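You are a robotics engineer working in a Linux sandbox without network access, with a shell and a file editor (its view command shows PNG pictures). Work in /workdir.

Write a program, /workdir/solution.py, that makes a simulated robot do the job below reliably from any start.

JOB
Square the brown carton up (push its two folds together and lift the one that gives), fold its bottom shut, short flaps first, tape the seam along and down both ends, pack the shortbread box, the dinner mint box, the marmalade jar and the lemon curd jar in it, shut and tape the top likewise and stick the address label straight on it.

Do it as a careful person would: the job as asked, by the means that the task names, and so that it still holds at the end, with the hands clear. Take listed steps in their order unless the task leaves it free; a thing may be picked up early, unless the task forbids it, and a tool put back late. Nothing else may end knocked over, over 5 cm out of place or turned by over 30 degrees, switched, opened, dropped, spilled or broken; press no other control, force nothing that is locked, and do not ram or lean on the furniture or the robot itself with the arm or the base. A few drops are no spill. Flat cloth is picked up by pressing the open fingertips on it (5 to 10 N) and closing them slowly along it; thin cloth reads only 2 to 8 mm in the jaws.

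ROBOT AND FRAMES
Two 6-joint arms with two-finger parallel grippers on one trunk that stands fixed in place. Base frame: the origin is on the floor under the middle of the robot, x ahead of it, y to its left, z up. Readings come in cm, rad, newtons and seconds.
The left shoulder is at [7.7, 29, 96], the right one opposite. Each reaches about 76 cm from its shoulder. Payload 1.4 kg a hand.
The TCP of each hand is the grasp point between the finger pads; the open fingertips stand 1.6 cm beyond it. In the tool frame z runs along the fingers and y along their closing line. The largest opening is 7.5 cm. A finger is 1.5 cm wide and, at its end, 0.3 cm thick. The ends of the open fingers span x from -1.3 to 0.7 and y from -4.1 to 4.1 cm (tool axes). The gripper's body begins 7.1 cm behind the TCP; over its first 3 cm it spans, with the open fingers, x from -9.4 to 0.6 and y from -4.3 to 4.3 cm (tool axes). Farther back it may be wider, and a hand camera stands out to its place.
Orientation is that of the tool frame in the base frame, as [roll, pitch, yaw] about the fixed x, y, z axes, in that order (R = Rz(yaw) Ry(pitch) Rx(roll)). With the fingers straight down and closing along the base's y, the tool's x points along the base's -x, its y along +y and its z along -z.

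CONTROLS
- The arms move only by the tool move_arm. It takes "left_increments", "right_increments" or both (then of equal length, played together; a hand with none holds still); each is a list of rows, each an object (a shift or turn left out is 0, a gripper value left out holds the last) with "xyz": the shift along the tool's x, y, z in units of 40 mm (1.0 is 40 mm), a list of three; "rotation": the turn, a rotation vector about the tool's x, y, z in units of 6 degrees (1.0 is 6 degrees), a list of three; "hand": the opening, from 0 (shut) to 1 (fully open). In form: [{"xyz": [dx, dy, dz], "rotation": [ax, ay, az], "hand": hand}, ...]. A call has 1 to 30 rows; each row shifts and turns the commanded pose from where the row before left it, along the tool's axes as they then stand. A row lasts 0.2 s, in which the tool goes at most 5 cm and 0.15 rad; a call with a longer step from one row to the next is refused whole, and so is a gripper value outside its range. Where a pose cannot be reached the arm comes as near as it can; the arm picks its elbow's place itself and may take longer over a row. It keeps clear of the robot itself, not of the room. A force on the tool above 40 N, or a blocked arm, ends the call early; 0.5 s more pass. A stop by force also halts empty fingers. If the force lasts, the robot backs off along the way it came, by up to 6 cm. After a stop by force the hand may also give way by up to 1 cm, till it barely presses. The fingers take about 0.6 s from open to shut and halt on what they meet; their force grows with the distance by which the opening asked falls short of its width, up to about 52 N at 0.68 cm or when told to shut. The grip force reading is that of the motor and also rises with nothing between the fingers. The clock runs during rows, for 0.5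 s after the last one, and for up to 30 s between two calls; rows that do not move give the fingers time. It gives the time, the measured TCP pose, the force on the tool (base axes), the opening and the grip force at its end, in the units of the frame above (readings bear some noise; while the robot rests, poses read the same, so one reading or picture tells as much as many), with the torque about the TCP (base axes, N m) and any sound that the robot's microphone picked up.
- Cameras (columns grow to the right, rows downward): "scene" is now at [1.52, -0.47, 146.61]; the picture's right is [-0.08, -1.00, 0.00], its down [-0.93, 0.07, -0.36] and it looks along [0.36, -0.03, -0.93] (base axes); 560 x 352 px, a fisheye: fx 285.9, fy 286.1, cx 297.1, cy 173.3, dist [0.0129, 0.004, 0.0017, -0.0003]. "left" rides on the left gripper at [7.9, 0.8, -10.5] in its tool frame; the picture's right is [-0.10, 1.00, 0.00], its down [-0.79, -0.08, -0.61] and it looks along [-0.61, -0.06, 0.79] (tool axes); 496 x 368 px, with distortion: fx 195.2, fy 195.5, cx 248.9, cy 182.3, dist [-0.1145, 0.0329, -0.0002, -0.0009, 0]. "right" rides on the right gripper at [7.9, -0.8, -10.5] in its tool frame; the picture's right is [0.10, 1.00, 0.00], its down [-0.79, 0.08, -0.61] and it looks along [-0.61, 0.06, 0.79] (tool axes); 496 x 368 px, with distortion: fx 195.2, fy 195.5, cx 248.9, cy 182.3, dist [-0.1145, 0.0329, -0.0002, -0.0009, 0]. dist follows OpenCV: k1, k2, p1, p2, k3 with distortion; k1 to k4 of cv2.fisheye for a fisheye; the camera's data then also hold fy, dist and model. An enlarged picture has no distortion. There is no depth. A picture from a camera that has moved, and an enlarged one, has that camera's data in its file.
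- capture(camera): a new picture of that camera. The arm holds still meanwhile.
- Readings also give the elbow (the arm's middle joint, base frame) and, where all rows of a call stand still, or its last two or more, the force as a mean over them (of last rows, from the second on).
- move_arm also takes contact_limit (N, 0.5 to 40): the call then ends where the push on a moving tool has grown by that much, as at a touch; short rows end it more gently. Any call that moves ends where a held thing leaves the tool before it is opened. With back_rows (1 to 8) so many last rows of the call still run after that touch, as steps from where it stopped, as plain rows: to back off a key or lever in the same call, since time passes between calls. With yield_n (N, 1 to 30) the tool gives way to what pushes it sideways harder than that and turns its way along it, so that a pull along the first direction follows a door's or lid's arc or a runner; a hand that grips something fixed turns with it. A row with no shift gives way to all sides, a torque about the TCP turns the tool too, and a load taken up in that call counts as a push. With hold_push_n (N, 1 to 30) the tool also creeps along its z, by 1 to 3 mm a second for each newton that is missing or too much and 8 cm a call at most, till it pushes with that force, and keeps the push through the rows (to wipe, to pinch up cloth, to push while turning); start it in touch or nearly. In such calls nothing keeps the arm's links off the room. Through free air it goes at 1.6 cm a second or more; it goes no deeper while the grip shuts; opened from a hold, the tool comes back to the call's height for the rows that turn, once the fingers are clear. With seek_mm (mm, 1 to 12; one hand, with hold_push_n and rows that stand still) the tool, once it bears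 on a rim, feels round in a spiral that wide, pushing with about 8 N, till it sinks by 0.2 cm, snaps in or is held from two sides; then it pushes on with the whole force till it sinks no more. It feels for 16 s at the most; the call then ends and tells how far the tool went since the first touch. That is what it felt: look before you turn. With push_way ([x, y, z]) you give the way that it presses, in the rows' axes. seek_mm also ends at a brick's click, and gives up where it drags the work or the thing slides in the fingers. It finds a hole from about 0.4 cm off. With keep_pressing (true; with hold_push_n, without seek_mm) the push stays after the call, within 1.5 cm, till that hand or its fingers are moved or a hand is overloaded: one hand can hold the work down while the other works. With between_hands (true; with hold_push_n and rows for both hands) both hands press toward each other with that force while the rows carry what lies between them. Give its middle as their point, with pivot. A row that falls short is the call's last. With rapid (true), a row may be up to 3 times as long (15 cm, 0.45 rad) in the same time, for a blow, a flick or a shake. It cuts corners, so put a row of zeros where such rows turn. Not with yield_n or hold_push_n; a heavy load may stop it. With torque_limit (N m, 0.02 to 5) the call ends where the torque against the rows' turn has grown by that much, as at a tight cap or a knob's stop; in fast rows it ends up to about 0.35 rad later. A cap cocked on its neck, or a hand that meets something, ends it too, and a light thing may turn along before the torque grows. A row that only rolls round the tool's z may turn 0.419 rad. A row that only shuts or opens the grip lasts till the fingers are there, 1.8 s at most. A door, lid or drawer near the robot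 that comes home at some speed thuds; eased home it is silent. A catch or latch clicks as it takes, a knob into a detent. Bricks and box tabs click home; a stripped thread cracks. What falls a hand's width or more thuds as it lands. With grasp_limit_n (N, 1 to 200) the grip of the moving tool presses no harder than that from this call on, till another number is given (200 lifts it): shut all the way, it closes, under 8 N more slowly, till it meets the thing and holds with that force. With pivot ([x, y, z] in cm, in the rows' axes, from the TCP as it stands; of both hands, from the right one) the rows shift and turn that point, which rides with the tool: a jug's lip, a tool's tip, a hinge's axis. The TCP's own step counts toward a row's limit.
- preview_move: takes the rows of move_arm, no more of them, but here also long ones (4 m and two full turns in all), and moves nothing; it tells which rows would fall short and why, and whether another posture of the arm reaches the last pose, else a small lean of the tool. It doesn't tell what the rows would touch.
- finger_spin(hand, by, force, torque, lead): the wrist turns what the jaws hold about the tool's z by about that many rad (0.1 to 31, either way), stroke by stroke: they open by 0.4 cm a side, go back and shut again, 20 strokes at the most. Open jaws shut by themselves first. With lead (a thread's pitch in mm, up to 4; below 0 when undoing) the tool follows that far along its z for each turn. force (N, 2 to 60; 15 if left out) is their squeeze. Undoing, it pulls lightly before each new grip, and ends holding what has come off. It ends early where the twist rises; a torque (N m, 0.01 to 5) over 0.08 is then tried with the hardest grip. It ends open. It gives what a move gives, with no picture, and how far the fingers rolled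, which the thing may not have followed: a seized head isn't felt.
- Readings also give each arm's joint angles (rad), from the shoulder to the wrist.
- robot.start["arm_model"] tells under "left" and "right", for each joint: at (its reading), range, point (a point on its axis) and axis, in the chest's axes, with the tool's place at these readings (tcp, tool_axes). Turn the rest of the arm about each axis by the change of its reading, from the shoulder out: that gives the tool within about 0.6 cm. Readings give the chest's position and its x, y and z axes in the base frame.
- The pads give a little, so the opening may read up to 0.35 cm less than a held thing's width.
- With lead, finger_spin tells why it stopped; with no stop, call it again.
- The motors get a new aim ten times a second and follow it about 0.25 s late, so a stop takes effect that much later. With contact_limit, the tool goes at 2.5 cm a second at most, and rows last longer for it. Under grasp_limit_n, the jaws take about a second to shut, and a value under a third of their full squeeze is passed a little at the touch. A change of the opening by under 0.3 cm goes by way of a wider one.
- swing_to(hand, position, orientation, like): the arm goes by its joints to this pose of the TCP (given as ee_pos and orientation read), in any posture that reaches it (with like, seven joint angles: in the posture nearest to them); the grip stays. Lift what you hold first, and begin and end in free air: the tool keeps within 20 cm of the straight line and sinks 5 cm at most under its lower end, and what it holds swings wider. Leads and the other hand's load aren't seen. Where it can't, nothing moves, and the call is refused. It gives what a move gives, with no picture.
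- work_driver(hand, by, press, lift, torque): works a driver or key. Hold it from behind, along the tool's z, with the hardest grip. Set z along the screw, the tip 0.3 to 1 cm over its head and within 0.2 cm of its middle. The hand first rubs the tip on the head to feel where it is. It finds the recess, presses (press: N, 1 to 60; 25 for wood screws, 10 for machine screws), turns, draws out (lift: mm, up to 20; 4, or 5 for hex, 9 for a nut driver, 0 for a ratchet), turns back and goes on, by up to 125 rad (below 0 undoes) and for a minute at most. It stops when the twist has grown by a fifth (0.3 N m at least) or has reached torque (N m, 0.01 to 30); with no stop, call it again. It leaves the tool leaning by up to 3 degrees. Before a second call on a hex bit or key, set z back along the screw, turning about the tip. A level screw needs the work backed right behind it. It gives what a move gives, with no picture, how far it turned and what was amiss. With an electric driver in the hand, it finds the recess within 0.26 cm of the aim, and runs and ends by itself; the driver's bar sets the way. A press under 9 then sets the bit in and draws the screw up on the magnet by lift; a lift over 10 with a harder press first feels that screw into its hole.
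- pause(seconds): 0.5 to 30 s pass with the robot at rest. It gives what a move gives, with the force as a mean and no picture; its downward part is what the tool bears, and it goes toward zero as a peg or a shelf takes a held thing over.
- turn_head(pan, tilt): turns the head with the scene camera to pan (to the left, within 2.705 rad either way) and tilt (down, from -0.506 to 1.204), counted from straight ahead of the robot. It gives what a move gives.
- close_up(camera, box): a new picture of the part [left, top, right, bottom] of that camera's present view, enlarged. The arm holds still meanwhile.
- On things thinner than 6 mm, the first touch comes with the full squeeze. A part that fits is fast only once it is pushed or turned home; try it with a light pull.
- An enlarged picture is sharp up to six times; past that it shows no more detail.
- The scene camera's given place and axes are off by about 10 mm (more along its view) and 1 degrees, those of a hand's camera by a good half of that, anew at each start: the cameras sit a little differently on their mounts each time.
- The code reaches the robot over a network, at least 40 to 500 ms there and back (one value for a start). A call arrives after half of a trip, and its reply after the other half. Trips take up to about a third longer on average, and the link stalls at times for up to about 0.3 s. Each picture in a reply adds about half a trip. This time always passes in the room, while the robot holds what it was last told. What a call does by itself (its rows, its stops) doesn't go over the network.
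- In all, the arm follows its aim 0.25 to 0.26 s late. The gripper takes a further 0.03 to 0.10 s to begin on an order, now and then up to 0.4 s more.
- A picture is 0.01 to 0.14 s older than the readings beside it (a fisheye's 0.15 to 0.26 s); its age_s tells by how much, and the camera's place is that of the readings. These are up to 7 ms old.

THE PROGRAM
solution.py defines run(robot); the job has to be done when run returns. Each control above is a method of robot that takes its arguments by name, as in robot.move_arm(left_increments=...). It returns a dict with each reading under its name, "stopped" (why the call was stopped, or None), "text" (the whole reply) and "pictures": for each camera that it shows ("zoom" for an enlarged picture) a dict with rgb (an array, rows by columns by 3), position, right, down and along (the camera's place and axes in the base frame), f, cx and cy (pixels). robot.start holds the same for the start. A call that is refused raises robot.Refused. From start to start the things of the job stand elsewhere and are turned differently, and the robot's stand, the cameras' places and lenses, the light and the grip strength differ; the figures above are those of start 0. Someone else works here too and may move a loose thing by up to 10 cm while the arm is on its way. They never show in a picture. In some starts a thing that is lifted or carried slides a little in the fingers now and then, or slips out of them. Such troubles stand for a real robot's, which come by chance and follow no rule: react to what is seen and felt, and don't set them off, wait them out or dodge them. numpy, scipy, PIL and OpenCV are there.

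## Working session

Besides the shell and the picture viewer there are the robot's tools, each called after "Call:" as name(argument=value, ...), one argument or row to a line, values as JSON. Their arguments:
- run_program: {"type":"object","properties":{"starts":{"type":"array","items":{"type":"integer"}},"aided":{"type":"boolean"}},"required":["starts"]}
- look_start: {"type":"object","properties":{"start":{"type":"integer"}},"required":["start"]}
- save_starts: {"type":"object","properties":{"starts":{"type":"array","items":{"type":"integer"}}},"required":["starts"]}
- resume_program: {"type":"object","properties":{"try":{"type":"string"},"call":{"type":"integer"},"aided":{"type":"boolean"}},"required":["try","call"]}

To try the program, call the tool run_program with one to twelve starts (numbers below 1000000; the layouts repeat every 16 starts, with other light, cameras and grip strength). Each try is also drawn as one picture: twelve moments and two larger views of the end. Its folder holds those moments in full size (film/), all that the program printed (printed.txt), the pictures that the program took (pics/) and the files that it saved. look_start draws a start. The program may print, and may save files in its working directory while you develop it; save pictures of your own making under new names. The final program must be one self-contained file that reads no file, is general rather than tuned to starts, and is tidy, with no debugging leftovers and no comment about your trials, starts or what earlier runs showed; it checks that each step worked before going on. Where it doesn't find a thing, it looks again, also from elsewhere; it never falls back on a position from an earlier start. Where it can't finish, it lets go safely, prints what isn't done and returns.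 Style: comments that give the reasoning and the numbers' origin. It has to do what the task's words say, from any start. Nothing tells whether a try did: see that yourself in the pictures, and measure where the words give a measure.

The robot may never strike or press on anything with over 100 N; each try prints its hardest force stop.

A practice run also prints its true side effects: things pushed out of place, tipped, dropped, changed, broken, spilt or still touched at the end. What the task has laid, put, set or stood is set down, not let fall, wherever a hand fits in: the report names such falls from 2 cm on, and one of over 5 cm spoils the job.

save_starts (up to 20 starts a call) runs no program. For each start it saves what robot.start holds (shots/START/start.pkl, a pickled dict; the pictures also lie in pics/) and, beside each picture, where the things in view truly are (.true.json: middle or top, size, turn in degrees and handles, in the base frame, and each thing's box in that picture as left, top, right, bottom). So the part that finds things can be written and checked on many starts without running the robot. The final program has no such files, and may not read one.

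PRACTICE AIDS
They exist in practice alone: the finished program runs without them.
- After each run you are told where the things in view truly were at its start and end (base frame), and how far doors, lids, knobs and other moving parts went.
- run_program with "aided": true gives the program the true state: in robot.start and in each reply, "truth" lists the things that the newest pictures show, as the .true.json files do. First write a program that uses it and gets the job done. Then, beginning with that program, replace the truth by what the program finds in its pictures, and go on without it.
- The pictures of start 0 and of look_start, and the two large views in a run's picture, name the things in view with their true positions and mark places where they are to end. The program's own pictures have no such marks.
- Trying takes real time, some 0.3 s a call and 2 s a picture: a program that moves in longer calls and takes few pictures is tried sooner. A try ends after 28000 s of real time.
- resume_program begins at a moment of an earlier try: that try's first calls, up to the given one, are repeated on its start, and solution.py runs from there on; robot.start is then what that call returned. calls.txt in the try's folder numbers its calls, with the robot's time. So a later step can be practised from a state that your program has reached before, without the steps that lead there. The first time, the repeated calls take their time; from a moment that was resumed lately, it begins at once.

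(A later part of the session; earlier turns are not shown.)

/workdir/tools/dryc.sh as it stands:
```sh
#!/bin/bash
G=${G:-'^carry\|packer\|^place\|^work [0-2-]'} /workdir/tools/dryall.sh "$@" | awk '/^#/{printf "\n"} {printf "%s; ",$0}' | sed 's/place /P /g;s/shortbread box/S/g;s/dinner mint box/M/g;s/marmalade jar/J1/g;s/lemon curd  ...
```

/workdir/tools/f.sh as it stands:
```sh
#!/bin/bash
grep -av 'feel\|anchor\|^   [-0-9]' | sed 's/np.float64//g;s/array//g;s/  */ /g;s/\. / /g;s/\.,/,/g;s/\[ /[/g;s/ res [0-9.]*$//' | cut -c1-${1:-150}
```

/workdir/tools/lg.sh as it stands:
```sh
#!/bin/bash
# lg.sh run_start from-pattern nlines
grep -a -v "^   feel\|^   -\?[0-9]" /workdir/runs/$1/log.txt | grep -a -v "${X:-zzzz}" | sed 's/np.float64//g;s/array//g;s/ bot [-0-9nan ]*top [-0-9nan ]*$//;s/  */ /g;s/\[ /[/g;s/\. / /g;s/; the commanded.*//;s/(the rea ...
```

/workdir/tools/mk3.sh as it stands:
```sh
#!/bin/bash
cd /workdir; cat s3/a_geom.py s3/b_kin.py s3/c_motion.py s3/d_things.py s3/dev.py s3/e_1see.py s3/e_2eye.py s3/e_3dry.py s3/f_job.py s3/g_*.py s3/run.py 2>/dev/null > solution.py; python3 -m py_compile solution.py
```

```bash
cd /workdir; cat s3/g_4label.py; X="preview\|anchor\|^(\|^roll\|  gun\|thing" W=140 tools/lg.sh 074_start12 "ckpt 13" 22; sed -n 415,420p runs/074_start12/calls.txt | tr '\n' ';'
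```

```text
    # ------------------------------------------------------------ the label

    def label_grip(self):
        """The room (cm) that the right hand has to pinch the label's overhang, its tilt, and how it is
        turned from there: as level and as straight on as the things in front of the feeder allow."""
        mid, way = self.poses['label'][0], self.poses['label'][1][:, 0]
        gauge, options = self.room.gauge(ignore=['label']), []
        for tilt, skew, side in product((68, 58, 48), (0, 15, -15, 30, -30, 45, -45), (90, -90)):
            turn = rot(Z, side) @ rot(Y, skew)
            R, spare = camera_out(way, tilt) @ turn, 2.5
            for back in (0, 4):
                q, slack = solve('right', mid - way * LABEL_PINCH - R @ (TIP + Z * back), R)
                spare = min(spare, 15 * slack.min(), gauge(spheres('right', q, 4.5)).min())
            if min(solve('right', *self.laying_pose(turn, slope))[1].min() for slope in (58, 10)) > 0.05:
                options.append((spare + (tilt - 68) / 30 - abs(skew) / 40, spare, tilt, turn))
        return max(options, key=first, default=(-9, -9, 0, I3))[1:]

    def held_end(self, slope):
        """Where the fingertips hold the label when its free end is at its place on the near half of the top."""
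        c = self.c
        return c.at(LABEL[0] / 2, LABEL_PLACE, 0.7) + (Z * sin(slope) - c.u * cos(slope)) * (2 * LABEL_PINCH + 1.5)

    def laying_pose(self, turn, slope, shift=ZERO, lean=I3):
        R = lean @ camera_out(self.c.u, 44) @ turn
        return self.held_end(slope) + shift - R @ TIP, R

    def clear_feeder(self):
        """The carton is higher than the feeder. If it leaves the hand no room there, slide it aside."""
        was, room, options = self.c, self.label_grip()[0], []
        if room < 0.9:
            for c in self.spots(was, was.mid[:2], work_turn)[:160:3]:
                self.place_carton(c)
                options.append((min(self.label_grip()[0], 1.3), c))
            self.place_carton(was)
            good = max([k for k, _ in options] + [room])
            if good > room + 0.4:
                self.bring_carton(lambda: [c for k, c in options if k > good - 0.2], 0)
                self.rest()

    def take_label(self):
        """Pinch the label, peel it off its feeder and hold it 3 cm over its place. Returns how the hand is turned."""
        b = self.b
        self.see('label')
        self.clear_feeder()
        spare, tilt, turn = self.label_grip()
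        note('label grip', spare, tilt, np.degrees(rvec(turn)))
        mid, axes = self.poses['label']
        way = axes[:, 0]
        R = camera_out(way, tilt) @ turn
        q = reach('right', mid - way * LABEL_PINCH, R, TIP)
        b.travel({'right': offset('right', q, -R[:, 2] * 4)}, 4.5)
        support, seen, _ = self.eye.label(mid, axes, 'right')
        lag = tool_pose('right', b.told['right'])[0] - b.pose('right')[0]
        note('label below', support, seen - mid, lag)
        expect(support > 0.4 and norm(seen - mid) < 3.5, 'the label is not before the fingers')
        q = offset('right', q, seen - mid + lag + way * 0.3)
        b.move({'right': [offset('right', q, -R[:, 2] * k) for k in (4, 2, 0)]}, speed=5)
        b.grip('right', 0, grasp_limit_n=200)
        b.move({'right': [offset('right', q, Z * z - way * z / 3) for z in (2, 5, 9, 13)]}, speed=8)
        b.load['right'] = carried(np.array([(0, 0, z, 3.5) for z in (4, 9)]), ZERO, turn.T @ rot(Z, 90))
        try:
            b.travel({'right': reach('right', *self.laying_pose(turn, 58, Z * 3))})
        finally:
            b.load['right'] = None
        expect(self.see_held_label(58)[0] > 0.4, 'the label is not in the hand')
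        return turn

    def see_held_label(self, slope):
        along = self.c.u * cos(slope) - Z * sin(slope)
        guess = self.held_end(slope) + Z * 3 + along * LABEL_PINCH
        found = self.eye.label(guess, frame(cross(along, cross(Z, along)), along))
        note('label held', found[0], found[1] - guess, math.degrees(math.asin(-found[2][2, 0])), azimuth(found[2][:, 1]) - 90 - azimuth(self.c.u))
        return found

    def stick_label(self):
        """Set the label's free end down first, then lower the held end along its arc. The left hand
        presses it on, so that it leaves the right one's finger, and dabs it down all along."""
        self.see_carton()
        turn = self.attempt(self.take_label)
        b, c = self.b, self.c
        slope, shift, lean = 58, ZERO, I3
        for _ in range(2):
            support, mid, axes = self.see_held_label(slope)
            if support > 0.5:
                shift = shift + self.held_end(slope) + Z * 3 - (mid - axes[:, 0] * LABEL_PINCH)
                lean = rmat(cross(axes[:, 1], cross(Z, c.u))) @ lean
                slope = np.clip(math.degrees(math.asin(-axes[2, 0])), 45, 70)
            b.move({'right': [reach('right', *self.laying_pose(turn, slope, shift + Z * 3, lean))]}, speed=6)
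        b.move({'right': [reach('right', *self.laying_pose(turn, a, shift, lean)) for a in np.linspace(slope, 10, 5)]}, speed=5)

        def dab(u):
            q = fit_pose('left', c.at(u, LABEL_PLACE, 0.7), TIP, camera_out(-c.u, 40), weight=np.array([8 * c.u, c.w, 3 * Z]))[0]
            return [offset('left', q, Z * 2.2), q, pressing('left', q, -Z * 7)]

        b.travel({'left': offset('left', dab(3.5)[0], Z * 2)}, 4)
        b.move({'left': dab(3.5)}, speed=6)
        b.grip('right', 1.2)
        b.move({'right': [offset('right', b.told['right'], by) for by in (-c.u * 2.5, Z * 4 - c.u * 7)]}, speed=5)
        self.rest(['right'])
        b.move({'left': dab(3.5)[1::-1] + [q for u in (1, -1.5, -4.3, 4.8) for d in [dab(u)] for q in d + d[::-1]]}, speed=8)
        self.rest()
        c = self.see_carton()
        support, mid, axes = self.eye.label(c.at(0, LABEL_PLACE, 0.7), c.axes)
        note('label end', support, (mid - c.at()) @ np.column_stack([c.u, c.w, Z]), azimuth(axes[:, 0]) - azimuth(c.u), b.robot.now.get('address label'))
        expect(support > 0.4 and axes[:, 0] @ c.u > cos(8), 'the label is not seen straight on the carton')
== ckpt 13 call 413 t 871.5
 see#414 0.94 [45.4 -22.3 78.9] 120 n1 a90 [90, 82, 89, 89] | err [-0 -0 -0.3] 0 a90 [90, 90, 90, 90] res 0.0
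carry [44 -14 78.9] 129 0.18 [7.5, 0]
 approach 0.93 0.31
clamped [([-6 , 10.8, 2.1]), ([5.9, -10.3, 1.1])] | C[52.9, -17.8, 79.2] y-60.0 t90 wall 90
 see#425 0.94 [44 -14.8 78.9] 127 n1 a90 [90, 81, 89, 88] | err [0 0 -0.3] -0 a90 [90, 90, 90, 90] res 0.0
label grip 2.5 48 [11.8 -11.8 89.4]
label below 0.95 [-0.2 0.8 1.5] [0 -0 -0.1]
label held 0.33 [2.2 2.5 1.2] 47.48 -370.73
AGAIN take_label the label is not in the hand
 see#438 0.90 [43.9 -14.7 78.9] 127 n1 a90 [90, 81, 88, 88] | err [-0 0.1 -0.3] -0 a90 [90, 90, 90, 90] res 0.0
label grip 2.17 58 [11.8 -11.8 89.4]
label below 0.83 [-0.5 0.7 1.5] [-0 0 -0.4]
label held 1.0 [0.6 1 0.3] 54.7 -364.53
label held 1.0 [0.6 1 0.3] 54.44 -364.54
label held 1.0 [0.2 0.2 -0.2] 56.1 -362.62
 see#463 0.92 [44.1 -14.8 78.9] 128 n1 a90 [90, 81, 89, 89] | err [0 -0.1 -0.3] -0 a90 [90, 90, 90, 90] res 0.0
label end 1.0 [-0.4 -3.9 1 ] 1.57 {'name': 'address label', 'centre': [41.6, -17.6, 84.5], 'size': [7.6, 11.4, 0.0], 'yaw': 39.0, 'tilt': 0,
== ckpt 14 call 464 t 980.4
DONE
415 872.0 s close_up;416 880.3 s move_arm;417 880.4 s close_up;418 882.9 s move_arm;419 885.2 s move_arm;420 888.2 s pause;
```

```bash
cd /workdir; for f in runs/07[14]*/log.txt runs/06[2-9]*/log.txt; do grep -a -B2 "AGAIN.*\(left the tool\|not in the hand\)" $f | grep -a "pinch\|gun gap\|AGAIN" | tools/f.sh 60 | tr '\n' ' ' | sed "s|^|$(echo $f | cut -c6-16) |; s|$|\n|"; done
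```

```text
071_start16 pinch shortbread box left 5.02 [0.6 -0.3 0.5] AGAIN <lambda> stopped in row 3 (left hand): the held thing  
071_start17 pinch marmalade jar left 5.11 [0.2 -0.9 0.6] AGAIN <lambda> stopped in row 5 (left hand): the held thing  
071_start22 gun gap 0.0 AGAIN put_gun_back the tape gun is not in the hand 
074_start12 AGAIN take_label the label is not in the hand 
074_start17 pinch marmalade jar left 5.11 [0.3 -0.8 0.6] AGAIN <lambda> stopped in row 5 (left hand): the held thing  
074_start18 pinch dinner mint box right 0.0 [-2.1 -0.1 -0.1] AGAIN pack the dinner mint box is not in the hand 
074_start23 pinch dinner mint box left 4.52 [2.3 -0.7 -0.3] AGAIN pack stopped in row 5 (left hand): the held thing left 
074_start24 AGAIN turn_gun stopped in row 2 (right hand): the held thing 
063_start4/ pinch dinner mint box right 4.48 [0.7 1.7 -0.1] AGAIN <lambda> stopped in row 5 (right hand): the held thing 
067_start10 AGAIN take_label the label is not in the hand 
```

```bash
cd /workdir; cat s3/e_1see.py | head -210
```

```text
# ---------------------------------------------------------------- seeing
# Everything is found in one way: a model of the thing is laid over the picture and moved till
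# its outline lies on the edges of its colour.

# Colours go by a = ln(red / green), b = ln(green / blue) and brightness v, with the robot's own
# dark grey as (0, 0, 1). The table has a, b = (-0.18, -0.16), card (0.22, 0.37), the tape roll
# (0.5, 0.86), the gold lid (0.26, 0.7), the red things (0.85 or more, 0.1) and mints (-0.4, 0.3).
COLOURS = {
    'blue': lambda a, b, v: (a + b < -0.16) & (b < 0.02),
    'card': lambda a, b, v: (a + b > 0.33) & (b > 0.18) & (a < b + 0.15),
    'gold': lambda a, b, v: (b > 0.5) & (a > 0.08) & (a < 0.42),
    'roll': lambda a, b, v: (a + b > 0.76) & (b > 0.43),
    'red': lambda a, b, v: (a - b > 0.3) & (a > 0.35),
    'green': lambda a, b, v: (b - a > 0.17) & (a < -0.05) & (b > 0.03),
    'white': lambda a, b, v: (abs(a + b - 0.08) < 0.2) & (abs(a - b) < 0.2) & (v > 0.5 * np.quantile(v, 0.98)),
    'silver': lambda a, b, v: (abs(a + b - 0.08) < 0.2) & (abs(a - b) < 0.2) & (v > 1.3),
    'black': lambda a, b, v: (abs(a + b) < 0.17) & (v < 1.45),
    'dark': lambda a, b, v: (abs(a + b - 0.05) < 0.24) & (v < 2),
    'other': lambda a, b, v: (a + b > -0.16) | (b > 0.02),
}


class Shot:
    """A picture, with its camera's place put right by `fix` (a turn and a shift in the camera's axes)."""

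    def __init__(self, pic, fix=(I3, ZERO)):
        self.pic, axes = pic, np.column_stack([pic['right'], pic['down'], pic['along']])
        self.at, self.axes = pic['position'] + axes @ fix[1], axes @ fix[0]
        self.f = pic['f']
        self.rgb = cv2.GaussianBlur(np.float32(pic['rgb']), (0, 0), 0.8 if 'dist' in pic else 1.3)
        self.masks = {}

    def balance(self, grey):
        self.grey, log = grey, np.log((self.rgb + 2) / (grey + 2))
        self.abv = (log[..., 0] - log[..., 1], log[..., 1] - log[..., 2], self.rgb.mean(2) / grey.mean())
        return self

    def mask(self, colour):
        if colour not in self.masks:
            self.masks[colour] = cv2.GaussianBlur(np.float32(COLOURS[colour](*self.abv)), (0, 0), 0.7)
        return self.masks[colour]

    def flat(self, points):
        d = (points - self.at) @ self.axes
        return d[..., :2] / np.maximum(d[..., 2:], 0.5)

    def pixels(self, points):
        pic, xy = self.pic, self.flat(points)
        r = norm(xy, axis=-1, keepdims=True) + 1e-9
        if pic.get('model') == 'fisheye':
            t = np.arctan(r)
            xy = xy * t / r * np.polyval(np.r_[pic['dist'][::-1], 1], t * t)
        elif 'dist' in pic:
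            xy = xy * np.polyval(np.r_[pic['dist'][1::-1], 1], np.minimum(r * r, 3))
        return xy * (self.f, pic.get('fy', self.f)) + (pic['cx'], pic['cy'])

    def inside(self, uv, margin=3):
        return np.all((uv > margin) & (uv < V(*self.rgb.shape[1::-1]) - 1 - margin), axis=-1)

    def read(self, image, uv):
        uv = np.float32(uv if uv.ndim == 3 else uv[None])
        return cv2.remap(image, uv, None, cv2.INTER_LINEAR)

    def colours(self, points):
        uv = self.pixels(points.reshape(-1, 3))
        return self.read(self.rgb, uv[self.inside(uv)])[0]

    def bluest(self, points):
        """The table's colour: that of the bluest eighth of these points."""
        rgb = self.colours(points)
        blueness = (rgb[:, 2] + 10) / (rgb[:, 0] + 10)
        return np.median(rgb[blueness >= np.quantile(blueness, 7 / 8)], 0)

    def share(self, colour, points):
        """How much of these points has a colour."""
        return float(self.read(self.mask(colour), self.pixels(points)).mean())

    def silhouette(self, pieces):
        drawn = np.zeros(self.rgb.shape[:2], np.uint8)
        for p in pieces:
            cv2.fillConvexPoly(drawn, cv2.convexHull(np.int32(self.pixels(p).clip(-3e3, 3e3).round())), 1)
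        return drawn

    def hidden(self, points, balls=None, blocks=()):
        """Which points lie behind spheres or blocks."""
        rays = points - self.at
        far = norm(rays, axis=1, keepdims=True)
        rays, covered = rays / far, np.zeros(len(points), bool)
        if balls is not None:
            d = balls[:, :3] - self.at
            along = rays @ d.T
            covered |= np.any((along > 0) & (along < far + balls[:, 3])
                              & (np.sum(d * d, 1) - along ** 2 < balls[:, 3] ** 2), axis=1)
        for mid, axes, size in blocks:
            t = (np.array([-size, size])[:, None] / 2 + (mid - self.at) @ axes) / (rays @ axes + 1e-9)
            enter, leave = t.min(0).max(1), t.max(0).min(1)
            covered |= (enter < leave) & (enter > 0) & (enter < far[:, 0] - 0.5)
        return covered


class Outline:
    """Points along the outline of a model: a list of convex pieces, each (colour, corners)."""

    def __init__(self, shot, pieces, cover):
        self.shot, all_corners = shot, np.vstack([p for _, p in pieces])
        step, first, rows = max(4.0, np.ptp(shot.pixels(all_corners), axis=0).max().clip(0, 600) / 60), 0, []
        for k, (colour, p) in enumerate(pieces):
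            hull = cv2.convexHull(np.float32(shot.flat(p)), returnPoints=False).ravel()
            ring = np.r_[hull, hull[0]]
            run = np.r_[0, np.cumsum(norm(np.diff(shot.pixels(p[ring]), axis=0), axis=1).clip(1e-6, 900))]
            for s in np.interp(np.arange(step / 2, run[-1], step), run, np.arange(len(ring))):
                rows.append((first + ring[int(s)], first + ring[int(s) + 1], s % 1, k))
            first += len(p)
        i, j, self.t, piece = np.array(rows).reshape(-1, 4).T
        self.i, self.j, self.colour = i.astype(int), j.astype(int), np.array([c for c, _ in pieces])[piece.astype(int)]
        points = self.points(pieces)
        self.uv = shot.pixels(points)
        ahead = shot.pixels(points + 0.01 * (all_corners[self.j] - all_corners[self.i])) - self.uv
        self.normal = ahead[:, ::-1] * (1, -1) / (norm(ahead, axis=1, keepdims=True) + 1e-9)
        self.scale = ((points - shot.at) @ shot.axes[:, 2] if 'dist' not in shot.pic
                      else norm(points - shot.at, axis=1)) / shot.f  # cm per pixel
        # Where pieces of one colour overlap there is no edge to see.
        keep = shot.inside(self.uv) & ~cover(points)
        for colour in set(self.colour):
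            mine = [p for c, p in pieces if c == colour]
            if len(mine) > 1:
                drawn = shot.silhouette(mine)
                for out in (2.5, 6):
                    keep &= (self.colour != colour) | (shot.read(drawn, self.uv + self.normal * out)[0] == 0)
        for name in ('i', 'j', 't', 'colour', 'uv', 'normal', 'scale'):
            setattr(self, name, getattr(self, name)[keep])

    def points(self, pieces):
        p = np.vstack([p for _, p in pieces])
        return p[self.i] + (p[self.j] - p[self.i]) * self.t[:, None]

    def edges(self, reach):
        """How far out (cm) each point's colour ends, within `reach`; nan where it does not."""
        shot, n = self.shot, int(np.clip(reach / self.scale.mean(), 2, 60)) + 3
        steps = np.arange(-n, n + 1.0)
        uv = self.uv[:, None] + self.normal[:, None] * steps[:, None]
        rgb, mine = shot.read(shot.rgb, uv), np.zeros(uv.shape[:2])
        for colour in set(self.colour):
            mine[self.colour == colour] = shot.read(shot.mask(colour), uv)[self.colour == colour]
        slope = norm(rgb[:, 2:] - rgb[:, :-2], axis=2)[:, 2:-2]
        ends = mine[:, :-6] * (1 - mine[:, 6:]) * shot.inside(uv[:, 3:-3])
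        k = np.argmax(ends * np.sqrt(slope) * (1 - 0.4 * abs(steps[3:-3]) / n), axis=1).clip(1, 2 * n - 7)
        row = np.arange(len(k))
        before, peak, after = (slope[row, k + d] for d in (-1, 0, 1))
        fine = np.clip((after - before) / (2 * np.maximum(2 * peak - before - after, 1e-3)), -0.7, 0.7)
        return np.where(ends[row, k] > 0.4, (steps[3:-3][k] + fine) * self.scale, np.nan)


def fit(shot, model, spread, cover, reaches=(1.8, 1.0, 0.5, 0.4)):
    """The numbers v, each near zero within its spread, that lay model(v) best on the picture; the
    share of its visible outline that then lies on an edge; and that outline's length in cm."""
    v = np.zeros(len(spread))
    for reach in reaches + (None,):
        rim = Outline(shot, model(v), cover)
        if len(rim.t) < 8:
            return v, 0.0, 0.0
        off = rim.edges(reach or 0.5)
        found = ~np.isnan(off)
        length = np.sum(np.minimum(norm(np.diff(rim.uv, axis=0), axis=1), 10) * rim.scale[1:])
        if reach is None:
            return v, np.mean(np.abs(np.nan_to_num(off, nan=9)) < 0.3), length

        def misfit(v):
            return (np.sum((shot.pixels(rim.points(model(v))) - rim.uv) * rim.normal, 1) * rim.scale - off)[found]

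        d, step = misfit(v), np.zeros(len(v))
        slopes = np.column_stack([(misfit(v + k * 0.01) - d) / 0.01 for k in np.diag(spread)])
        # Stray edges count for less and less. The whole outline counts as 30 readings, good to 0.1 cm.
        for width in reach * V(1, 0.5, 0.35, 0.25, 0.25, 0.25):
            weighted = slopes.T * (3000 / len(off) / (1 + ((d + slopes @ step) / width) ** 2))
            step = -np.linalg.solve(weighted @ slopes + np.eye(len(v)), weighted @ d + v / spread)
        v = v + step * spread


def scan(shot, pieces, middle, far, turns, cover, step=1.0):
    """The shift (within `far`) and turn about `middle` that best lay a model's outline on the picture."""
    rim = Outline(shot, pieces, cover)
    if len(rim.t) < 8:
        return ZERO, 0.0
    some = slice(None, None, len(rim.t) // 90 + 1)
    points, colours = rim.points(pieces)[some] - middle, rim.colour[some]
    out = rim.normal[some] @ shot.axes[:, :2].T * step * 0.7
    grid = np.arange(-far, far + 0.01, step)
    shifts, best = np.array([(x, y, 0) for x in grid for y in grid if math.hypot(x, y) <= far + step / 2]), (-1,)
    for turn in turns:
        inner, outer = (shot.pixels((points + s * out) @ rot(Z, turn).T + middle + shifts[:, None]) for s in (-1, 1))
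        score = sum((shot.read(shot.mask(c), inner) * (1 - shot.read(shot.mask(c), outer)))[:, colours == c].sum(1)
                    for c in set(colours)) / len(points) - 0.002 * norm(shifts, axis=1) - 0.0003 * abs(turn)
        if score.max() > best[0]:
            best = (score.max(), shifts[score.argmax()], turn)
    return best[1:]


def ring(middle, radius, *heights):
    return np.array([middle + heading(a) * radius + Z * z for z in heights for a in range(0, 360, 10)])


def placed(pieces, origin, R):
    return [(colour, origin + p @ R.T) for colour, p in pieces]
```

```bash
cd /workdir; sed -i 's/turn = self.attempt(self.take_label)/turn = self.attempt(self.take_label, tries=4)/' s3/g_4label.py; tools/mk3.sh; cp -r s3 s3_bak_1210; W=70 G='FAILED\|CRASH\|AGAIN\|DONE' tools/dryc.sh 1 4
```

```text
#1 dry ok 717 s 281 calls; DONE; 
#4 dry ok 755 s 297 calls; DONE; 
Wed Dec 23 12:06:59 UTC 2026
```

```bash
cd /workdir; ls; wc -l s3/*.py solution.py; cat tools/mk3.sh
```

```text
__pycache__
exp
pics
runs
s2
s3
s3_bak_0510
s3_bak_0630
s3_bak_0810
s3_bak_1040
s3_bak_1210
shots
solution.py
src
start0
tmp
tools
    86 s3/a_geom.py
   188 s3/b_kin.py
   201 s3/c_motion.py
   127 s3/d_things.py
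   109 s3/dev.py
   206 s3/e_1see.py
   221 s3/e_2eye.py
    17 s3/e_3dry.py
    64 s3/e_truth.py
   535 s3/f_job.py
    67 s3/g_1flaps.py
   202 s3/g_2tape.py
   207 s3/g_3pack.py
   106 s3/g_4label.py
    31 s3/run.py
  2303 solution.py
  4670 total
#!/bin/bash
cd /workdir; cat s3/a_geom.py s3/b_kin.py s3/c_motion.py s3/d_things.py s3/dev.py s3/e_1see.py s3/e_2eye.py s3/e_3dry.py s3/f_job.py s3/g_*.py s3/run.py 2>/dev/null > solution.py; python3 -m py_compile solution.py
```

Call:
run_program(
  starts=[17,26,27,28,29,30,31,32,36,37],
  aided=true,
)

```text
start 17: the program ran to its end; ended at 156 s after 103 calls; force stops 0; side effects: none; picture: runs/077_start17/film.png
truly, at the start (base frame, cm): brown carton middle [29.8, -2.9, 74.2], turned -79.0 degrees; shortbread box middle [52.0, 7.8, 75.8], turned 9.0 degrees; brown carton inside top [25.4, -3.8, 82.8], turned -79.0 degrees; dinner mint box middle [53.9, 29.1, 75.5], turned 102.0 degrees; marmalade jar middle [28.0, 18.0, 77.0], turned -62.0 degrees; lemon curd jar middle [40.3, 28.2, 77.0], turned -79.0 degrees; address label middle [52.8, -22.5, 81.5], turned -97.0 degrees; brown carton back wall middle [33.2, -19.5, 75.2], turned to 178.0 degrees (shut 90.0, open 0.0); brown carton back bottom flap middle [24.0, -21.4, 75.2], turned to 0.0 degrees (shut 90.0, open 0.0); brown carton back top flap middle [42.4, -17.7, 75.2], turned to 0.0 degrees (shut 90.0, open 0.0); brown carton left wall middle [29.1, 0.5, 74.9], turned to 2.0 degrees (shut 90.0, open 0.0); brown carton front bottom flap middle [20.6, -4.8, 74.2], turned to 0.0 degrees (shut 90.0, open 0.0); brown carton front top flap middle [39.0, -1.0, 74.2], turned to 0.0 degrees (shut 90.0, open 0.0); brown carton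 left bottom flap middle [20.3, -1.2, 74.9], turned to 0.0 degrees (shut 90.0, open 0.0); brown carton left top flap middle [37.9, 2.3, 74.9], turned to 0.0 degrees (shut 90.0, open 0.0); microwave power dial middle [43.0, 46.7, 110.4], turned to 180.0 degrees (shut 0.0, open 180.0)
truly, at the end (base frame, cm): brown carton middle [26.2, -6.8, 85.9], turned -83.0 degrees; shortbread box middle [48.1, 16.8, 75.8], turned -21.0 degrees; brown carton inside top [31.6, -6.2, 94.0], turned -83.0 degrees; dinner mint box middle [53.9, 29.1, 75.5], turned 102.0 degrees; marmalade jar middle [30.3, 24.6, 77.0], turned -62.0 degrees; lemon curd jar middle [40.3, 28.2, 77.0], turned -79.0 degrees; address label middle [52.8, -22.5, 81.5], turned -97.0 degrees; microwave timer dial middle [43.0, 46.7, 100.7], turned to 0.0 degrees (shut 0.0, open 300.0); microwave power dial middle [43.0, 46.7, 110.4], turned to 180.0 degrees (shut 0.0, open 180.0); brown carton right bottom flap middle [30.7, -20.7, 97.8], turned to -0.0 degrees (shut 90.0, open 0.0); brown carton right wall middle [35.1, -20.2, 90.0], turned to 75.2 degrees (shut 90.0, open 0.0); red tape gun middle [41.5, -45.6, 76.9], turned 18.0 degrees; brown carton right top flap middle [39.5, -19.7, 82.1], turned to -0.2 degrees (shut 90.0, open 0.0); microwave door middle [45.8, 69.6, 105.1], turned to 0.0 degrees (shut 0.0, open 100.0); brown carton back bottom flap middle [36.7, -9.9, 102.3], turned to 0.0 degrees (shut 90.0, open 0.0); brown carton back wall middle [41.3, -9.4, 94.1], turned to 104.8 degrees (shut 90.0, open 0.0)
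truly, parts that move: brown carton back wall turns from 90 (shut) to 0 (open) degrees: 178 at the start, 45 to 178 on the way, 104.8 at the end; brown carton back bottom flap turns from 90 (shut) to 0 (open) degrees: 0 at the start, 0 to 0 on the way, 0 at the end; brown carton back top flap turns from 90 (shut) to 0 (open) degrees: 0 at the start, -1.3 to 0 on the way, -1.3 at the end; brown carton left wall turns from 90 (shut) to 0 (open) degrees: 2 at the start, 2 to 135 on the way, 75.2 at the end; brown carton front bottom flap turns from 90 (shut) to 0 (open) degrees: 0 at the start, 0 to 0.3 on the way, 0.1 at the end; brown carton front top flap turns from 90 (shut) to 0 (open) degrees: 0 at the start, 0 to 1.4 on the way, 1.4 at the end; brown carton left bottom flap turns from 90 (shut) to 0 (open) degrees: 0 at the start, 0 to 6.7 on the way, 1.2 at the end; brown carton left top flap turns from 90 (shut) to 0 (open) degrees: 0 at the start, 0 to 2.6 on the way, 1.2 at the end
Trying again: the carton was not found
Stopped because the carton was not found. Not done: stand it on its top, fold the bottom shut, turn the tape gun round, tape the bottom, turn the carton over, pack the shortbread box, pack the dinner mint box, pack the marmalade jar, pack the lemon curd jar, fold the top shut, tape the top, put the tape gun back, stick the label on

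start 26: the program ran to its end; ended at 895 s after 383 calls; force stops 0; side effects: none; picture: runs/077_start26/film.png
truly, at the start (base frame, cm): brown carton middle [42.5, -12.5, 74.2], turned -98.0 degrees; shortbread box middle [28.6, 17.6, 75.8], turned 97.0 degrees; brown carton inside top [38.1, -11.9, 82.8], turned -98.0 degrees; dinner mint box middle [41.9, 9.6, 75.5], turned 129.0 degrees; marmalade jar middle [54.5, 21.1, 77.0], turned -25.0 degrees; lemon curd jar middle [53.0, 10.5, 77.0], turned -72.0 degrees; address label middle [64.0, -31.8, 81.5], turned -90.0 degrees; brown carton front bottom flap middle [33.2, -11.2, 74.2], turned to 0.0 degrees (shut 90.0, open 0.0); brown carton left bottom flap middle [34.0, -7.8, 74.9], turned to 0.0 degrees (shut 90.0, open 0.0); brown carton back bottom flap middle [30.9, -28.0, 75.2], turned to 0.0 degrees (shut 90.0, open 0.0); brown carton left wall middle [43.0, -9.0, 74.9], turned to 2.0 degrees (shut 90.0, open 0.0); microwave timer dial middle [53.0, 36.7, 100.7], turned to 0.0 degrees (shut 0.0, open 300.0); brown carton back wall middle [40.2, -29.3, 75.2], turned to 178.0 degrees (shut 90.0, open 0.0); microwave power dial middle [53.0, 36.7, 110.4], turned to 180.0 degrees (shut 0.0, open 180.0); brown carton left top flap middle [51.9, -10.2, 74.9], turned to 0.0 degrees (shut 90.0, open 0.0); brown carton front top flap middle [51.8, -13.7, 74.2], turned to 0.0 degrees (shut 90.0, open 0.0)
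truly, at the end (base frame, cm): brown carton middle [49.4, -9.4, 79.2], turned -54.0 degrees; marmalade jar middle [50.6, -19.0, 77.7], turned -64.0 degrees; lemon curd jar middle [44.6, -23.1, 77.7], turned -103.0 degrees; address label middle [40.2, -17.1, 84.5], turned 37.0 degrees; microwave timer dial middle [53.0, 36.7, 100.7], turned to 0.0 degrees (shut 0.0, open 300.0); microwave power dial middle [53.0, 36.7, 110.4], turned to 180.0 degrees (shut 0.0, open 180.0); microwave door middle [55.8, 59.6, 105.1], turned to 0.0 degrees (shut 0.0, open 100.0); brown carton back top flap middle [39.0, -17.2, 84.3], turned to 90.0 degrees (shut 90.0, open 0.0); brown carton back wall middle [35.5, -19.8, 79.2], turned to 90.5 degrees (shut 90.0, open 0.0); brown carton right top flap middle [47.1, -20.9, 83.9], turned to 89.7 degrees (shut 90.0, open 0.0); brown carton right wall middle [49.7, -24.4, 79.2], turned to 89.5 degrees (shut 90.0, open 0.0); red tape gun middle [51.3, -53.9, 76.9], turned 1.0 degrees; brown carton back bottom flap middle [39.0, -17.2, 74.2], turned to 90.0 degrees (shut 90.0, open 0.0); brown carton front top flap middle [46.0, -11.9, 84.3], turned to 90.0 degrees (shut 90.0, open 0.0); brown carton right bottom flap middle [47.1, -20.9, 74.5], turned to 89.7 degrees (shut 90.0, open 0.0); brown carton left top flap middle [37.8, -8.2, 83.9], turned to 89.7 degrees (shut 90.0, open 0.0)
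truly, parts that move: brown carton front bottom flap turns from 90 (shut) to 0 (open) degrees: 0 at the start, -1.5 to 90.3 on the way, 90 at the end; brown carton left bottom flap turns from 90 (shut) to 0 (open) degrees: 0 at the start, 0 to 143.3 on the way, 89.7 at the end; brown carton back bottom flap turns from 90 (shut) to 0 (open) degrees: 0 at the start, -1.5 to 90.3 on the way, 90 at the end; brown carton left wall turns from 90 (shut) to 0 (open) degrees: 2 at the start, 2 to 135 on the way, 89.5 at the end; microwave timer dial turns from 0 (shut) to 300 (open) degrees: 0 at the start, 0 to 0 on the way, 0 at the end; brown carton back wall turns from 90 (shut) to 0 (open) degrees: 178 at the start, 45 to 178 on the way, 90.5 at the end; microwave power dial turns from 0 (shut) to 180 (open) degrees: 180 at the start, 180 to 180 on the way, 180 at the end; brown carton left top flap turns from 90 (shut) to 0 (open) degrees: 0 at the start, 0 to 123.5 on the way, 89.7 at the end
Trying again: the label is not in the hand
The carton is packed, taped and labelled.

start 27: the program ran to its end; ended at 962 s after 400 calls; force stops 1, the hardest at 45 N; side effects: gift label is still touched; picture: runs/077_start27/film.png
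truly, at the start (base frame, cm): brown carton middle [34.1, -9.7, 74.2], turned -94.0 degrees; shortbread box middle [25.5, 15.2, 75.8], turned 85.0 degrees; brown carton inside top [29.6, -9.4, 82.8], turned -94.0 degrees; dinner mint box middle [55.0, -18.7, 75.5], turned -160.0 degrees; marmalade jar middle [50.3, 8.7, 77.0], turned -68.0 degrees; lemon curd jar middle [38.4, 19.2, 77.0], turned 102.0 degrees; address label middle [61.2, -34.6, 81.5], turned -88.0 degrees; brown carton left bottom flap middle [25.4, -5.6, 74.9], turned to 0.0 degrees (shut 90.0, open 0.0); brown carton left wall middle [34.3, -6.2, 74.9], turned to 2.0 degrees (shut 90.0, open 0.0); brown carton front bottom flap middle [24.7, -9.1, 74.2], turned to 0.0 degrees (shut 90.0, open 0.0); brown carton back wall middle [33.0, -26.6, 75.2], turned to 178.0 degrees (shut 90.0, open 0.0); brown carton back bottom flap middle [23.6, -26.0, 75.2], turned to 0.0 degrees (shut 90.0, open 0.0); brown carton back top flap middle [42.3, -27.3, 75.2], turned to 0.0 degrees (shut 90.0, open 0.0); brown carton left top flap middle [43.3, -6.8, 74.9], turned to 0.0 degrees (shut 90.0, open 0.0); brown carton front top flap middle [43.5, -10.3, 74.2], turned to 0.0 degrees (shut 90.0, open 0.0); microwave timer dial middle [48.0, 36.6, 100.7], turned to 0.0 degrees (shut 0.0, open 300.0)
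truly, at the end (base frame, cm): brown carton middle [49.5, 0.0, 79.2], turned -44.0 degrees; address label middle [33.2, -42.4, 96.4], turned 1.0 degrees; microwave timer dial middle [48.0, 36.6, 100.7], turned to 0.0 degrees (shut 0.0, open 300.0); microwave power dial middle [48.0, 36.6, 110.4], turned to 180.0 degrees (shut 0.0, open 180.0); microwave door middle [50.8, 59.6, 105.1], turned to 0.0 degrees (shut 0.0, open 100.0); red tape gun middle [44.2, -53.8, 76.9], turned -1.0 degrees; top sink unit drawer middle [54.6, 59.5, 78.8], slid to 0.0 (shut 0.0, open 47.5); brown carton back wall middle [37.4, -12.5, 79.2], turned to 90.2 degrees (shut 90.0, open 0.0); brown carton back top flap middle [40.4, -9.4, 84.3], turned to 90.1 degrees (shut 90.0, open 0.0); brown carton right top flap middle [49.1, -11.7, 83.9], turned to 89.9 degrees (shut 90.0, open 0.0); microwave turntable middle [67.3, 58.7, 95.8], turned to 0.0 degrees (shut 0.0, open 90.0); brown carton right wall middle [52.1, -14.8, 79.2], turned to 89.8 degrees (shut 90.0, open 0.0); label feeder middle [63.8, -34.5, 77.7], turned -88.0 degrees; brown carton back bottom flap middle [40.4, -9.4, 74.2], turned to 90.0 degrees (shut 90.0, open 0.0)
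truly, parts that move: brown carton left bottom flap turns from 90 (shut) to 0 (open) degrees: 0 at the start, 0 to 143.8 on the way, 89.7 at the end; brown carton left wall turns from 90 (shut) to 0 (open) degrees: 2 at the start, 2 to 135 on the way, 89.8 at the end; brown carton front bottom flap turns from 90 (shut) to 0 (open) degrees: 0 at the start, -1.5 to 90.3 on the way, 90 at the end; brown carton back wall turns from 90 (shut) to 0 (open) degrees: 178 at the start, 45 to 178 on the way, 90.2 at the end; brown carton back bottom flap turns from 90 (shut) to 0 (open) degrees: 0 at the start, -1.5 to 90.3 on the way, 90 at the end; brown carton back top flap turns from 90 (shut) to 0 (open) degrees: 0 at the start, -1.5 to 90.3 on the way, 90.1 at the end; brown carton left top flap turns from 90 (shut) to 0 (open) degrees: 0 at the start, 0 to 122.8 on the way, 89.9 at the end; brown carton front top flap turns from 90 (shut) to 0 (open) degrees: 0 at the start, -0.2 to 90.3 on the way, 90.2 at the end
Trying again: stopped in row 2 (right hand): the force on the tool passed its limit at 45 N (the readings are from after the stop); the commanded pose is now the measured one
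Trying again: the label was not found
Trying again: the label was not found
Stopped because the label was not found. Not done: stick the label on

start 28: the program ran to its end; ended at 1516 s after 583 calls; force stops 0; side effects: none; picture: runs/077_start28/film.png
truly, at the start (base frame, cm): brown carton middle [49.1, -18.9, 74.2], turned -109.0 degrees; shortbread box middle [58.0, 8.3, 75.8], turned -62.0 degrees; brown carton inside top [44.9, -17.4, 82.8], turned -109.0 degrees; dinner mint box middle [69.6, -26.2, 75.5], turned -175.0 degrees; marmalade jar middle [68.9, 3.4, 77.0], turned -113.0 degrees; lemon curd jar middle [44.4, 5.9, 77.0], turned -15.0 degrees; address label middle [67.6, -37.8, 81.5], turned -102.0 degrees; brown carton front bottom flap middle [40.2, -15.8, 74.2], turned to 0.0 degrees (shut 90.0, open 0.0); brown carton back bottom flap middle [34.6, -31.9, 75.2], turned to 0.0 degrees (shut 90.0, open 0.0); brown carton left bottom flap middle [41.8, -12.6, 74.9], turned to 0.0 degrees (shut 90.0, open 0.0); microwave timer dial middle [58.0, 31.6, 100.7], turned to 0.0 degrees (shut 0.0, open 300.0); microwave power dial middle [58.0, 31.6, 110.4], turned to 180.0 degrees (shut 0.0, open 180.0); brown carton back wall middle [43.5, -35.0, 75.2], turned to 178.0 degrees (shut 90.0, open 0.0); brown carton left wall middle [50.3, -15.6, 74.9], turned to 2.0 degrees (shut 90.0, open 0.0); microwave door middle [60.8, 54.6, 105.1], turned to 0.0 degrees (shut 0.0, open 100.0); brown carton front top flap middle [58.0, -22.0, 74.2], turned to 0.0 degrees (shut 90.0, open 0.0)
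truly, at the end (base frame, cm): brown carton middle [50.9, -9.6, 79.2], turned -53.0 degrees; lemon curd jar middle [36.1, -11.2, 77.7], turned 53.0 degrees; address label middle [41.6, -18.0, 84.5], turned 39.0 degrees; microwave timer dial middle [58.0, 31.6, 100.7], turned to 0.0 degrees (shut 0.0, open 300.0); microwave power dial middle [58.0, 31.6, 110.4], turned to 180.0 degrees (shut 0.0, open 180.0); brown carton back top flap middle [40.6, -17.7, 84.3], turned to 90.0 degrees (shut 90.0, open 0.0); brown carton back wall middle [37.2, -20.3, 79.2], turned to 90.5 degrees (shut 90.0, open 0.0); brown carton right top flap middle [48.8, -21.2, 83.9], turned to 89.7 degrees (shut 90.0, open 0.0); microwave door middle [60.8, 54.6, 105.1], turned to 0.0 degrees (shut 0.0, open 100.0); brown carton right wall middle [51.4, -24.6, 79.2], turned to 89.5 degrees (shut 90.0, open 0.0); brown carton back bottom flap middle [40.6, -17.7, 74.2], turned to 90.0 degrees (shut 90.0, open 0.0); brown carton front top flap middle [47.5, -12.3, 84.3], turned to 90.0 degrees (shut 90.0, open 0.0); brown carton left top flap middle [39.3, -8.7, 83.9], turned to 89.7 degrees (shut 90.0, open 0.0); red tape gun middle [57.7, -53.4, 76.9], turned -1.0 degrees; brown carton left wall middle [36.6, -5.3, 79.2], turned to 89.5 degrees (shut 90.0, open 0.0); brown carton front bottom flap middle [47.5, -12.3, 74.2], turned to 90.0 degrees (shut 90.0, open 0.0)
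truly, parts that move: brown carton front bottom flap turns from 90 (shut) to 0 (open) degrees: 0 at the start, 0 to 90.3 on the way, 90 at the end; brown carton back bottom flap turns from 90 (shut) to 0 (open) degrees: 0 at the start, 0 to 90.3 on the way, 90 at the end; brown carton left bottom flap turns from 90 (shut) to 0 (open) degrees: 0 at the start, 0 to 142.2 on the way, 89.7 at the end; microwave timer dial turns from 0 (shut) to 300 (open) degrees: 0 at the start, 0 to 0 on the way, 0 at the end; microwave power dial turns from 0 (shut) to 180 (open) degrees: 180 at the start, 180 to 180 on the way, 180 at the end; brown carton back wall turns from 90 (shut) to 0 (open) degrees: 178 at the start, 45 to 178 on the way, 90.5 at the end; brown carton left wall turns from 90 (shut) to 0 (open) degrees: 2 at the start, 2 to 135 on the way, 89.5 at the end; microwave door turns from 0 (shut) to 100 (open) degrees: 0 at the start, 0 to 0 on the way, 0 at the end
Trying again: stopped in row 26 (left hand): the arm was blocked; the commanded pose is now the measured one
Trying again: the dinner mint box could not be set down
Trying again: the dinner mint box could not be set down
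Trying again: the dinner mint box could not be set down
Trying again: stopped in row 10 (left hand): the arm was blocked (hand on something outside); the commanded pose is now the measured one
Trying again: stopped in row 6 (left hand): the arm was blocked (hand on something outside); the commanded pose is now the measured one
The carton is packed, taped and labelled.

start 29: the program ran to its end; ended at 935 s after 427 calls; force stops 0; side effects: none; picture: runs/077_start29/film.png
truly, at the start (base frame, cm): brown carton middle [42.5, -5.0, 74.2], turned -90.0 degrees; shortbread box middle [48.6, 15.2, 75.8], turned 42.0 degrees; brown carton inside top [38.0, -5.0, 82.8], turned -90.0 degrees; dinner mint box middle [65.8, -5.0, 75.5], turned -11.0 degrees; marmalade jar middle [62.7, 18.8, 77.0], turned 77.0 degrees; lemon curd jar middle [41.0, 27.8, 77.0], turned -74.0 degrees; address label middle [63.5, -28.5, 81.5], turned -90.0 degrees; brown carton back bottom flap middle [33.1, -22.0, 75.2], turned to 0.0 degrees (shut 90.0, open 0.0); brown carton front bottom flap middle [33.1, -5.0, 74.2], turned to 0.0 degrees (shut 90.0, open 0.0); brown carton left bottom flap middle [33.5, -1.5, 74.9], turned to 0.0 degrees (shut 90.0, open 0.0); brown carton back wall middle [42.5, -22.0, 75.2], turned to 178.0 degrees (shut 90.0, open 0.0); microwave timer dial middle [53.0, 41.7, 100.7], turned to 0.0 degrees (shut 0.0, open 300.0); brown carton left wall middle [42.5, -1.5, 74.9], turned to 2.0 degrees (shut 90.0, open 0.0); microwave power dial middle [53.0, 41.7, 110.4], turned to 180.0 degrees (shut 0.0, open 180.0); brown carton back top flap middle [51.9, -22.0, 75.2], turned to 0.0 degrees (shut 90.0, open 0.0); brown carton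 front top flap middle [51.9, -5.0, 74.2], turned to 0.0 degrees (shut 90.0, open 0.0)
truly, at the end (base frame, cm): brown carton middle [49.4, 5.8, 79.2], turned -40.0 degrees; lemon curd jar middle [36.1, 1.1, 77.7], turned -7.0 degrees; address label middle [42.1, -4.0, 84.5], turned 50.0 degrees; microwave timer dial middle [53.0, 41.7, 100.7], turned to 0.0 degrees (shut 0.0, open 300.0); microwave power dial middle [53.0, 41.7, 110.4], turned to 180.0 degrees (shut 0.0, open 180.0); red tape gun middle [46.1, -46.4, 76.9], turned 10.0 degrees; microwave door middle [55.8, 64.6, 105.1], turned to 0.0 degrees (shut 0.0, open 100.0); brown carton back wall middle [38.5, -7.7, 79.2], turned to 90.9 degrees (shut 90.0, open 0.0); brown carton left wall middle [34.5, 6.8, 79.2], turned to 89.1 degrees (shut 90.0, open 0.0); brown carton back top flap middle [41.2, -4.4, 84.3], turned to 89.9 degrees (shut 90.0, open 0.0); brown carton left top flap middle [37.9, 4.1, 83.9], turned to 89.8 degrees (shut 90.0, open 0.0); top sink unit drawer middle [59.6, 64.5, 78.8], slid to 0.0 (shut 0.0, open 47.5); brown carton right top flap middle [49.9, -6.0, 83.9], turned to 89.8 degrees (shut 90.0, open 0.0)
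truly, parts that move: brown carton back bottom flap turns from 90 (shut) to 0 (open) degrees: 0 at the start, -1.5 to 90.3 on the way, 89.9 at the end; brown carton front bottom flap turns from 90 (shut) to 0 (open) degrees: 0 at the start, -1.5 to 90 on the way, 90 at the end; brown carton left bottom flap turns from 90 (shut) to 0 (open) degrees: 0 at the start, 0 to 142 on the way, 89.7 at the end; brown carton back wall turns from 90 (shut) to 0 (open) degrees: 178 at the start, 45 to 178 on the way, 90.9 at the end; microwave timer dial turns from 0 (shut) to 300 (open) degrees: 0 at the start, 0 to 0 on the way, 0 at the end; brown carton left wall turns from 90 (shut) to 0 (open) degrees: 2 at the start, 2 to 135 on the way, 89.1 at the end; microwave power dial turns from 0 (shut) to 180 (open) degrees: 180 at the start, 180 to 180 on the way, 180 at the end; brown carton back top flap turns from 90 (shut) to 0 (open) degrees: 0 at the start, 0 to 90.1 on the way, 89.9 at the end
Trying again: a short flap did not stay folded
The carton is packed, taped and labelled.

start 30: the program ran to its end; ended at 102 s after 106 calls; force stops 0; side effects: none; picture: runs/077_start30/film.png
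truly, at the start (base frame, cm): brown carton middle [41.8, -2.8, 74.2], turned -89.0 degrees; shortbread box middle [55.4, 18.2, 75.8], turned -160.0 degrees; brown carton inside top [37.4, -2.9, 82.8], turned -89.0 degrees; dinner mint box middle [61.7, 4.0, 75.5], turned -103.0 degrees; marmalade jar middle [69.4, 22.1, 77.0], turned 16.0 degrees; lemon curd jar middle [41.9, 14.7, 77.0], turned -13.0 degrees; address label middle [68.1, -33.0, 81.5], turned -80.0 degrees; brown carton back bottom flap middle [32.6, -19.9, 75.2], turned to 0.0 degrees (shut 90.0, open 0.0); brown carton back wall middle [42.0, -19.8, 75.2], turned to 178.0 degrees (shut 90.0, open 0.0); brown carton front bottom flap middle [32.4, -2.9, 74.2], turned to 0.0 degrees (shut 90.0, open 0.0); brown carton left bottom flap middle [32.8, 0.6, 74.9], turned to 0.0 degrees (shut 90.0, open 0.0); microwave timer dial middle [58.0, 36.7, 100.7], turned to 0.0 degrees (shut 0.0, open 300.0); brown carton left wall middle [41.8, 0.7, 74.9], turned to 2.0 degrees (shut 90.0, open 0.0); microwave power dial middle [58.0, 36.7, 110.4], turned to 180.0 degrees (shut 0.0, open 180.0); brown carton back top flap middle [51.4, -19.7, 75.2], turned to 0.0 degrees (shut 90.0, open 0.0); brown carton left top flap middle [50.8, 0.8, 74.9], turned to 0.0 degrees (shut 90.0, open 0.0)
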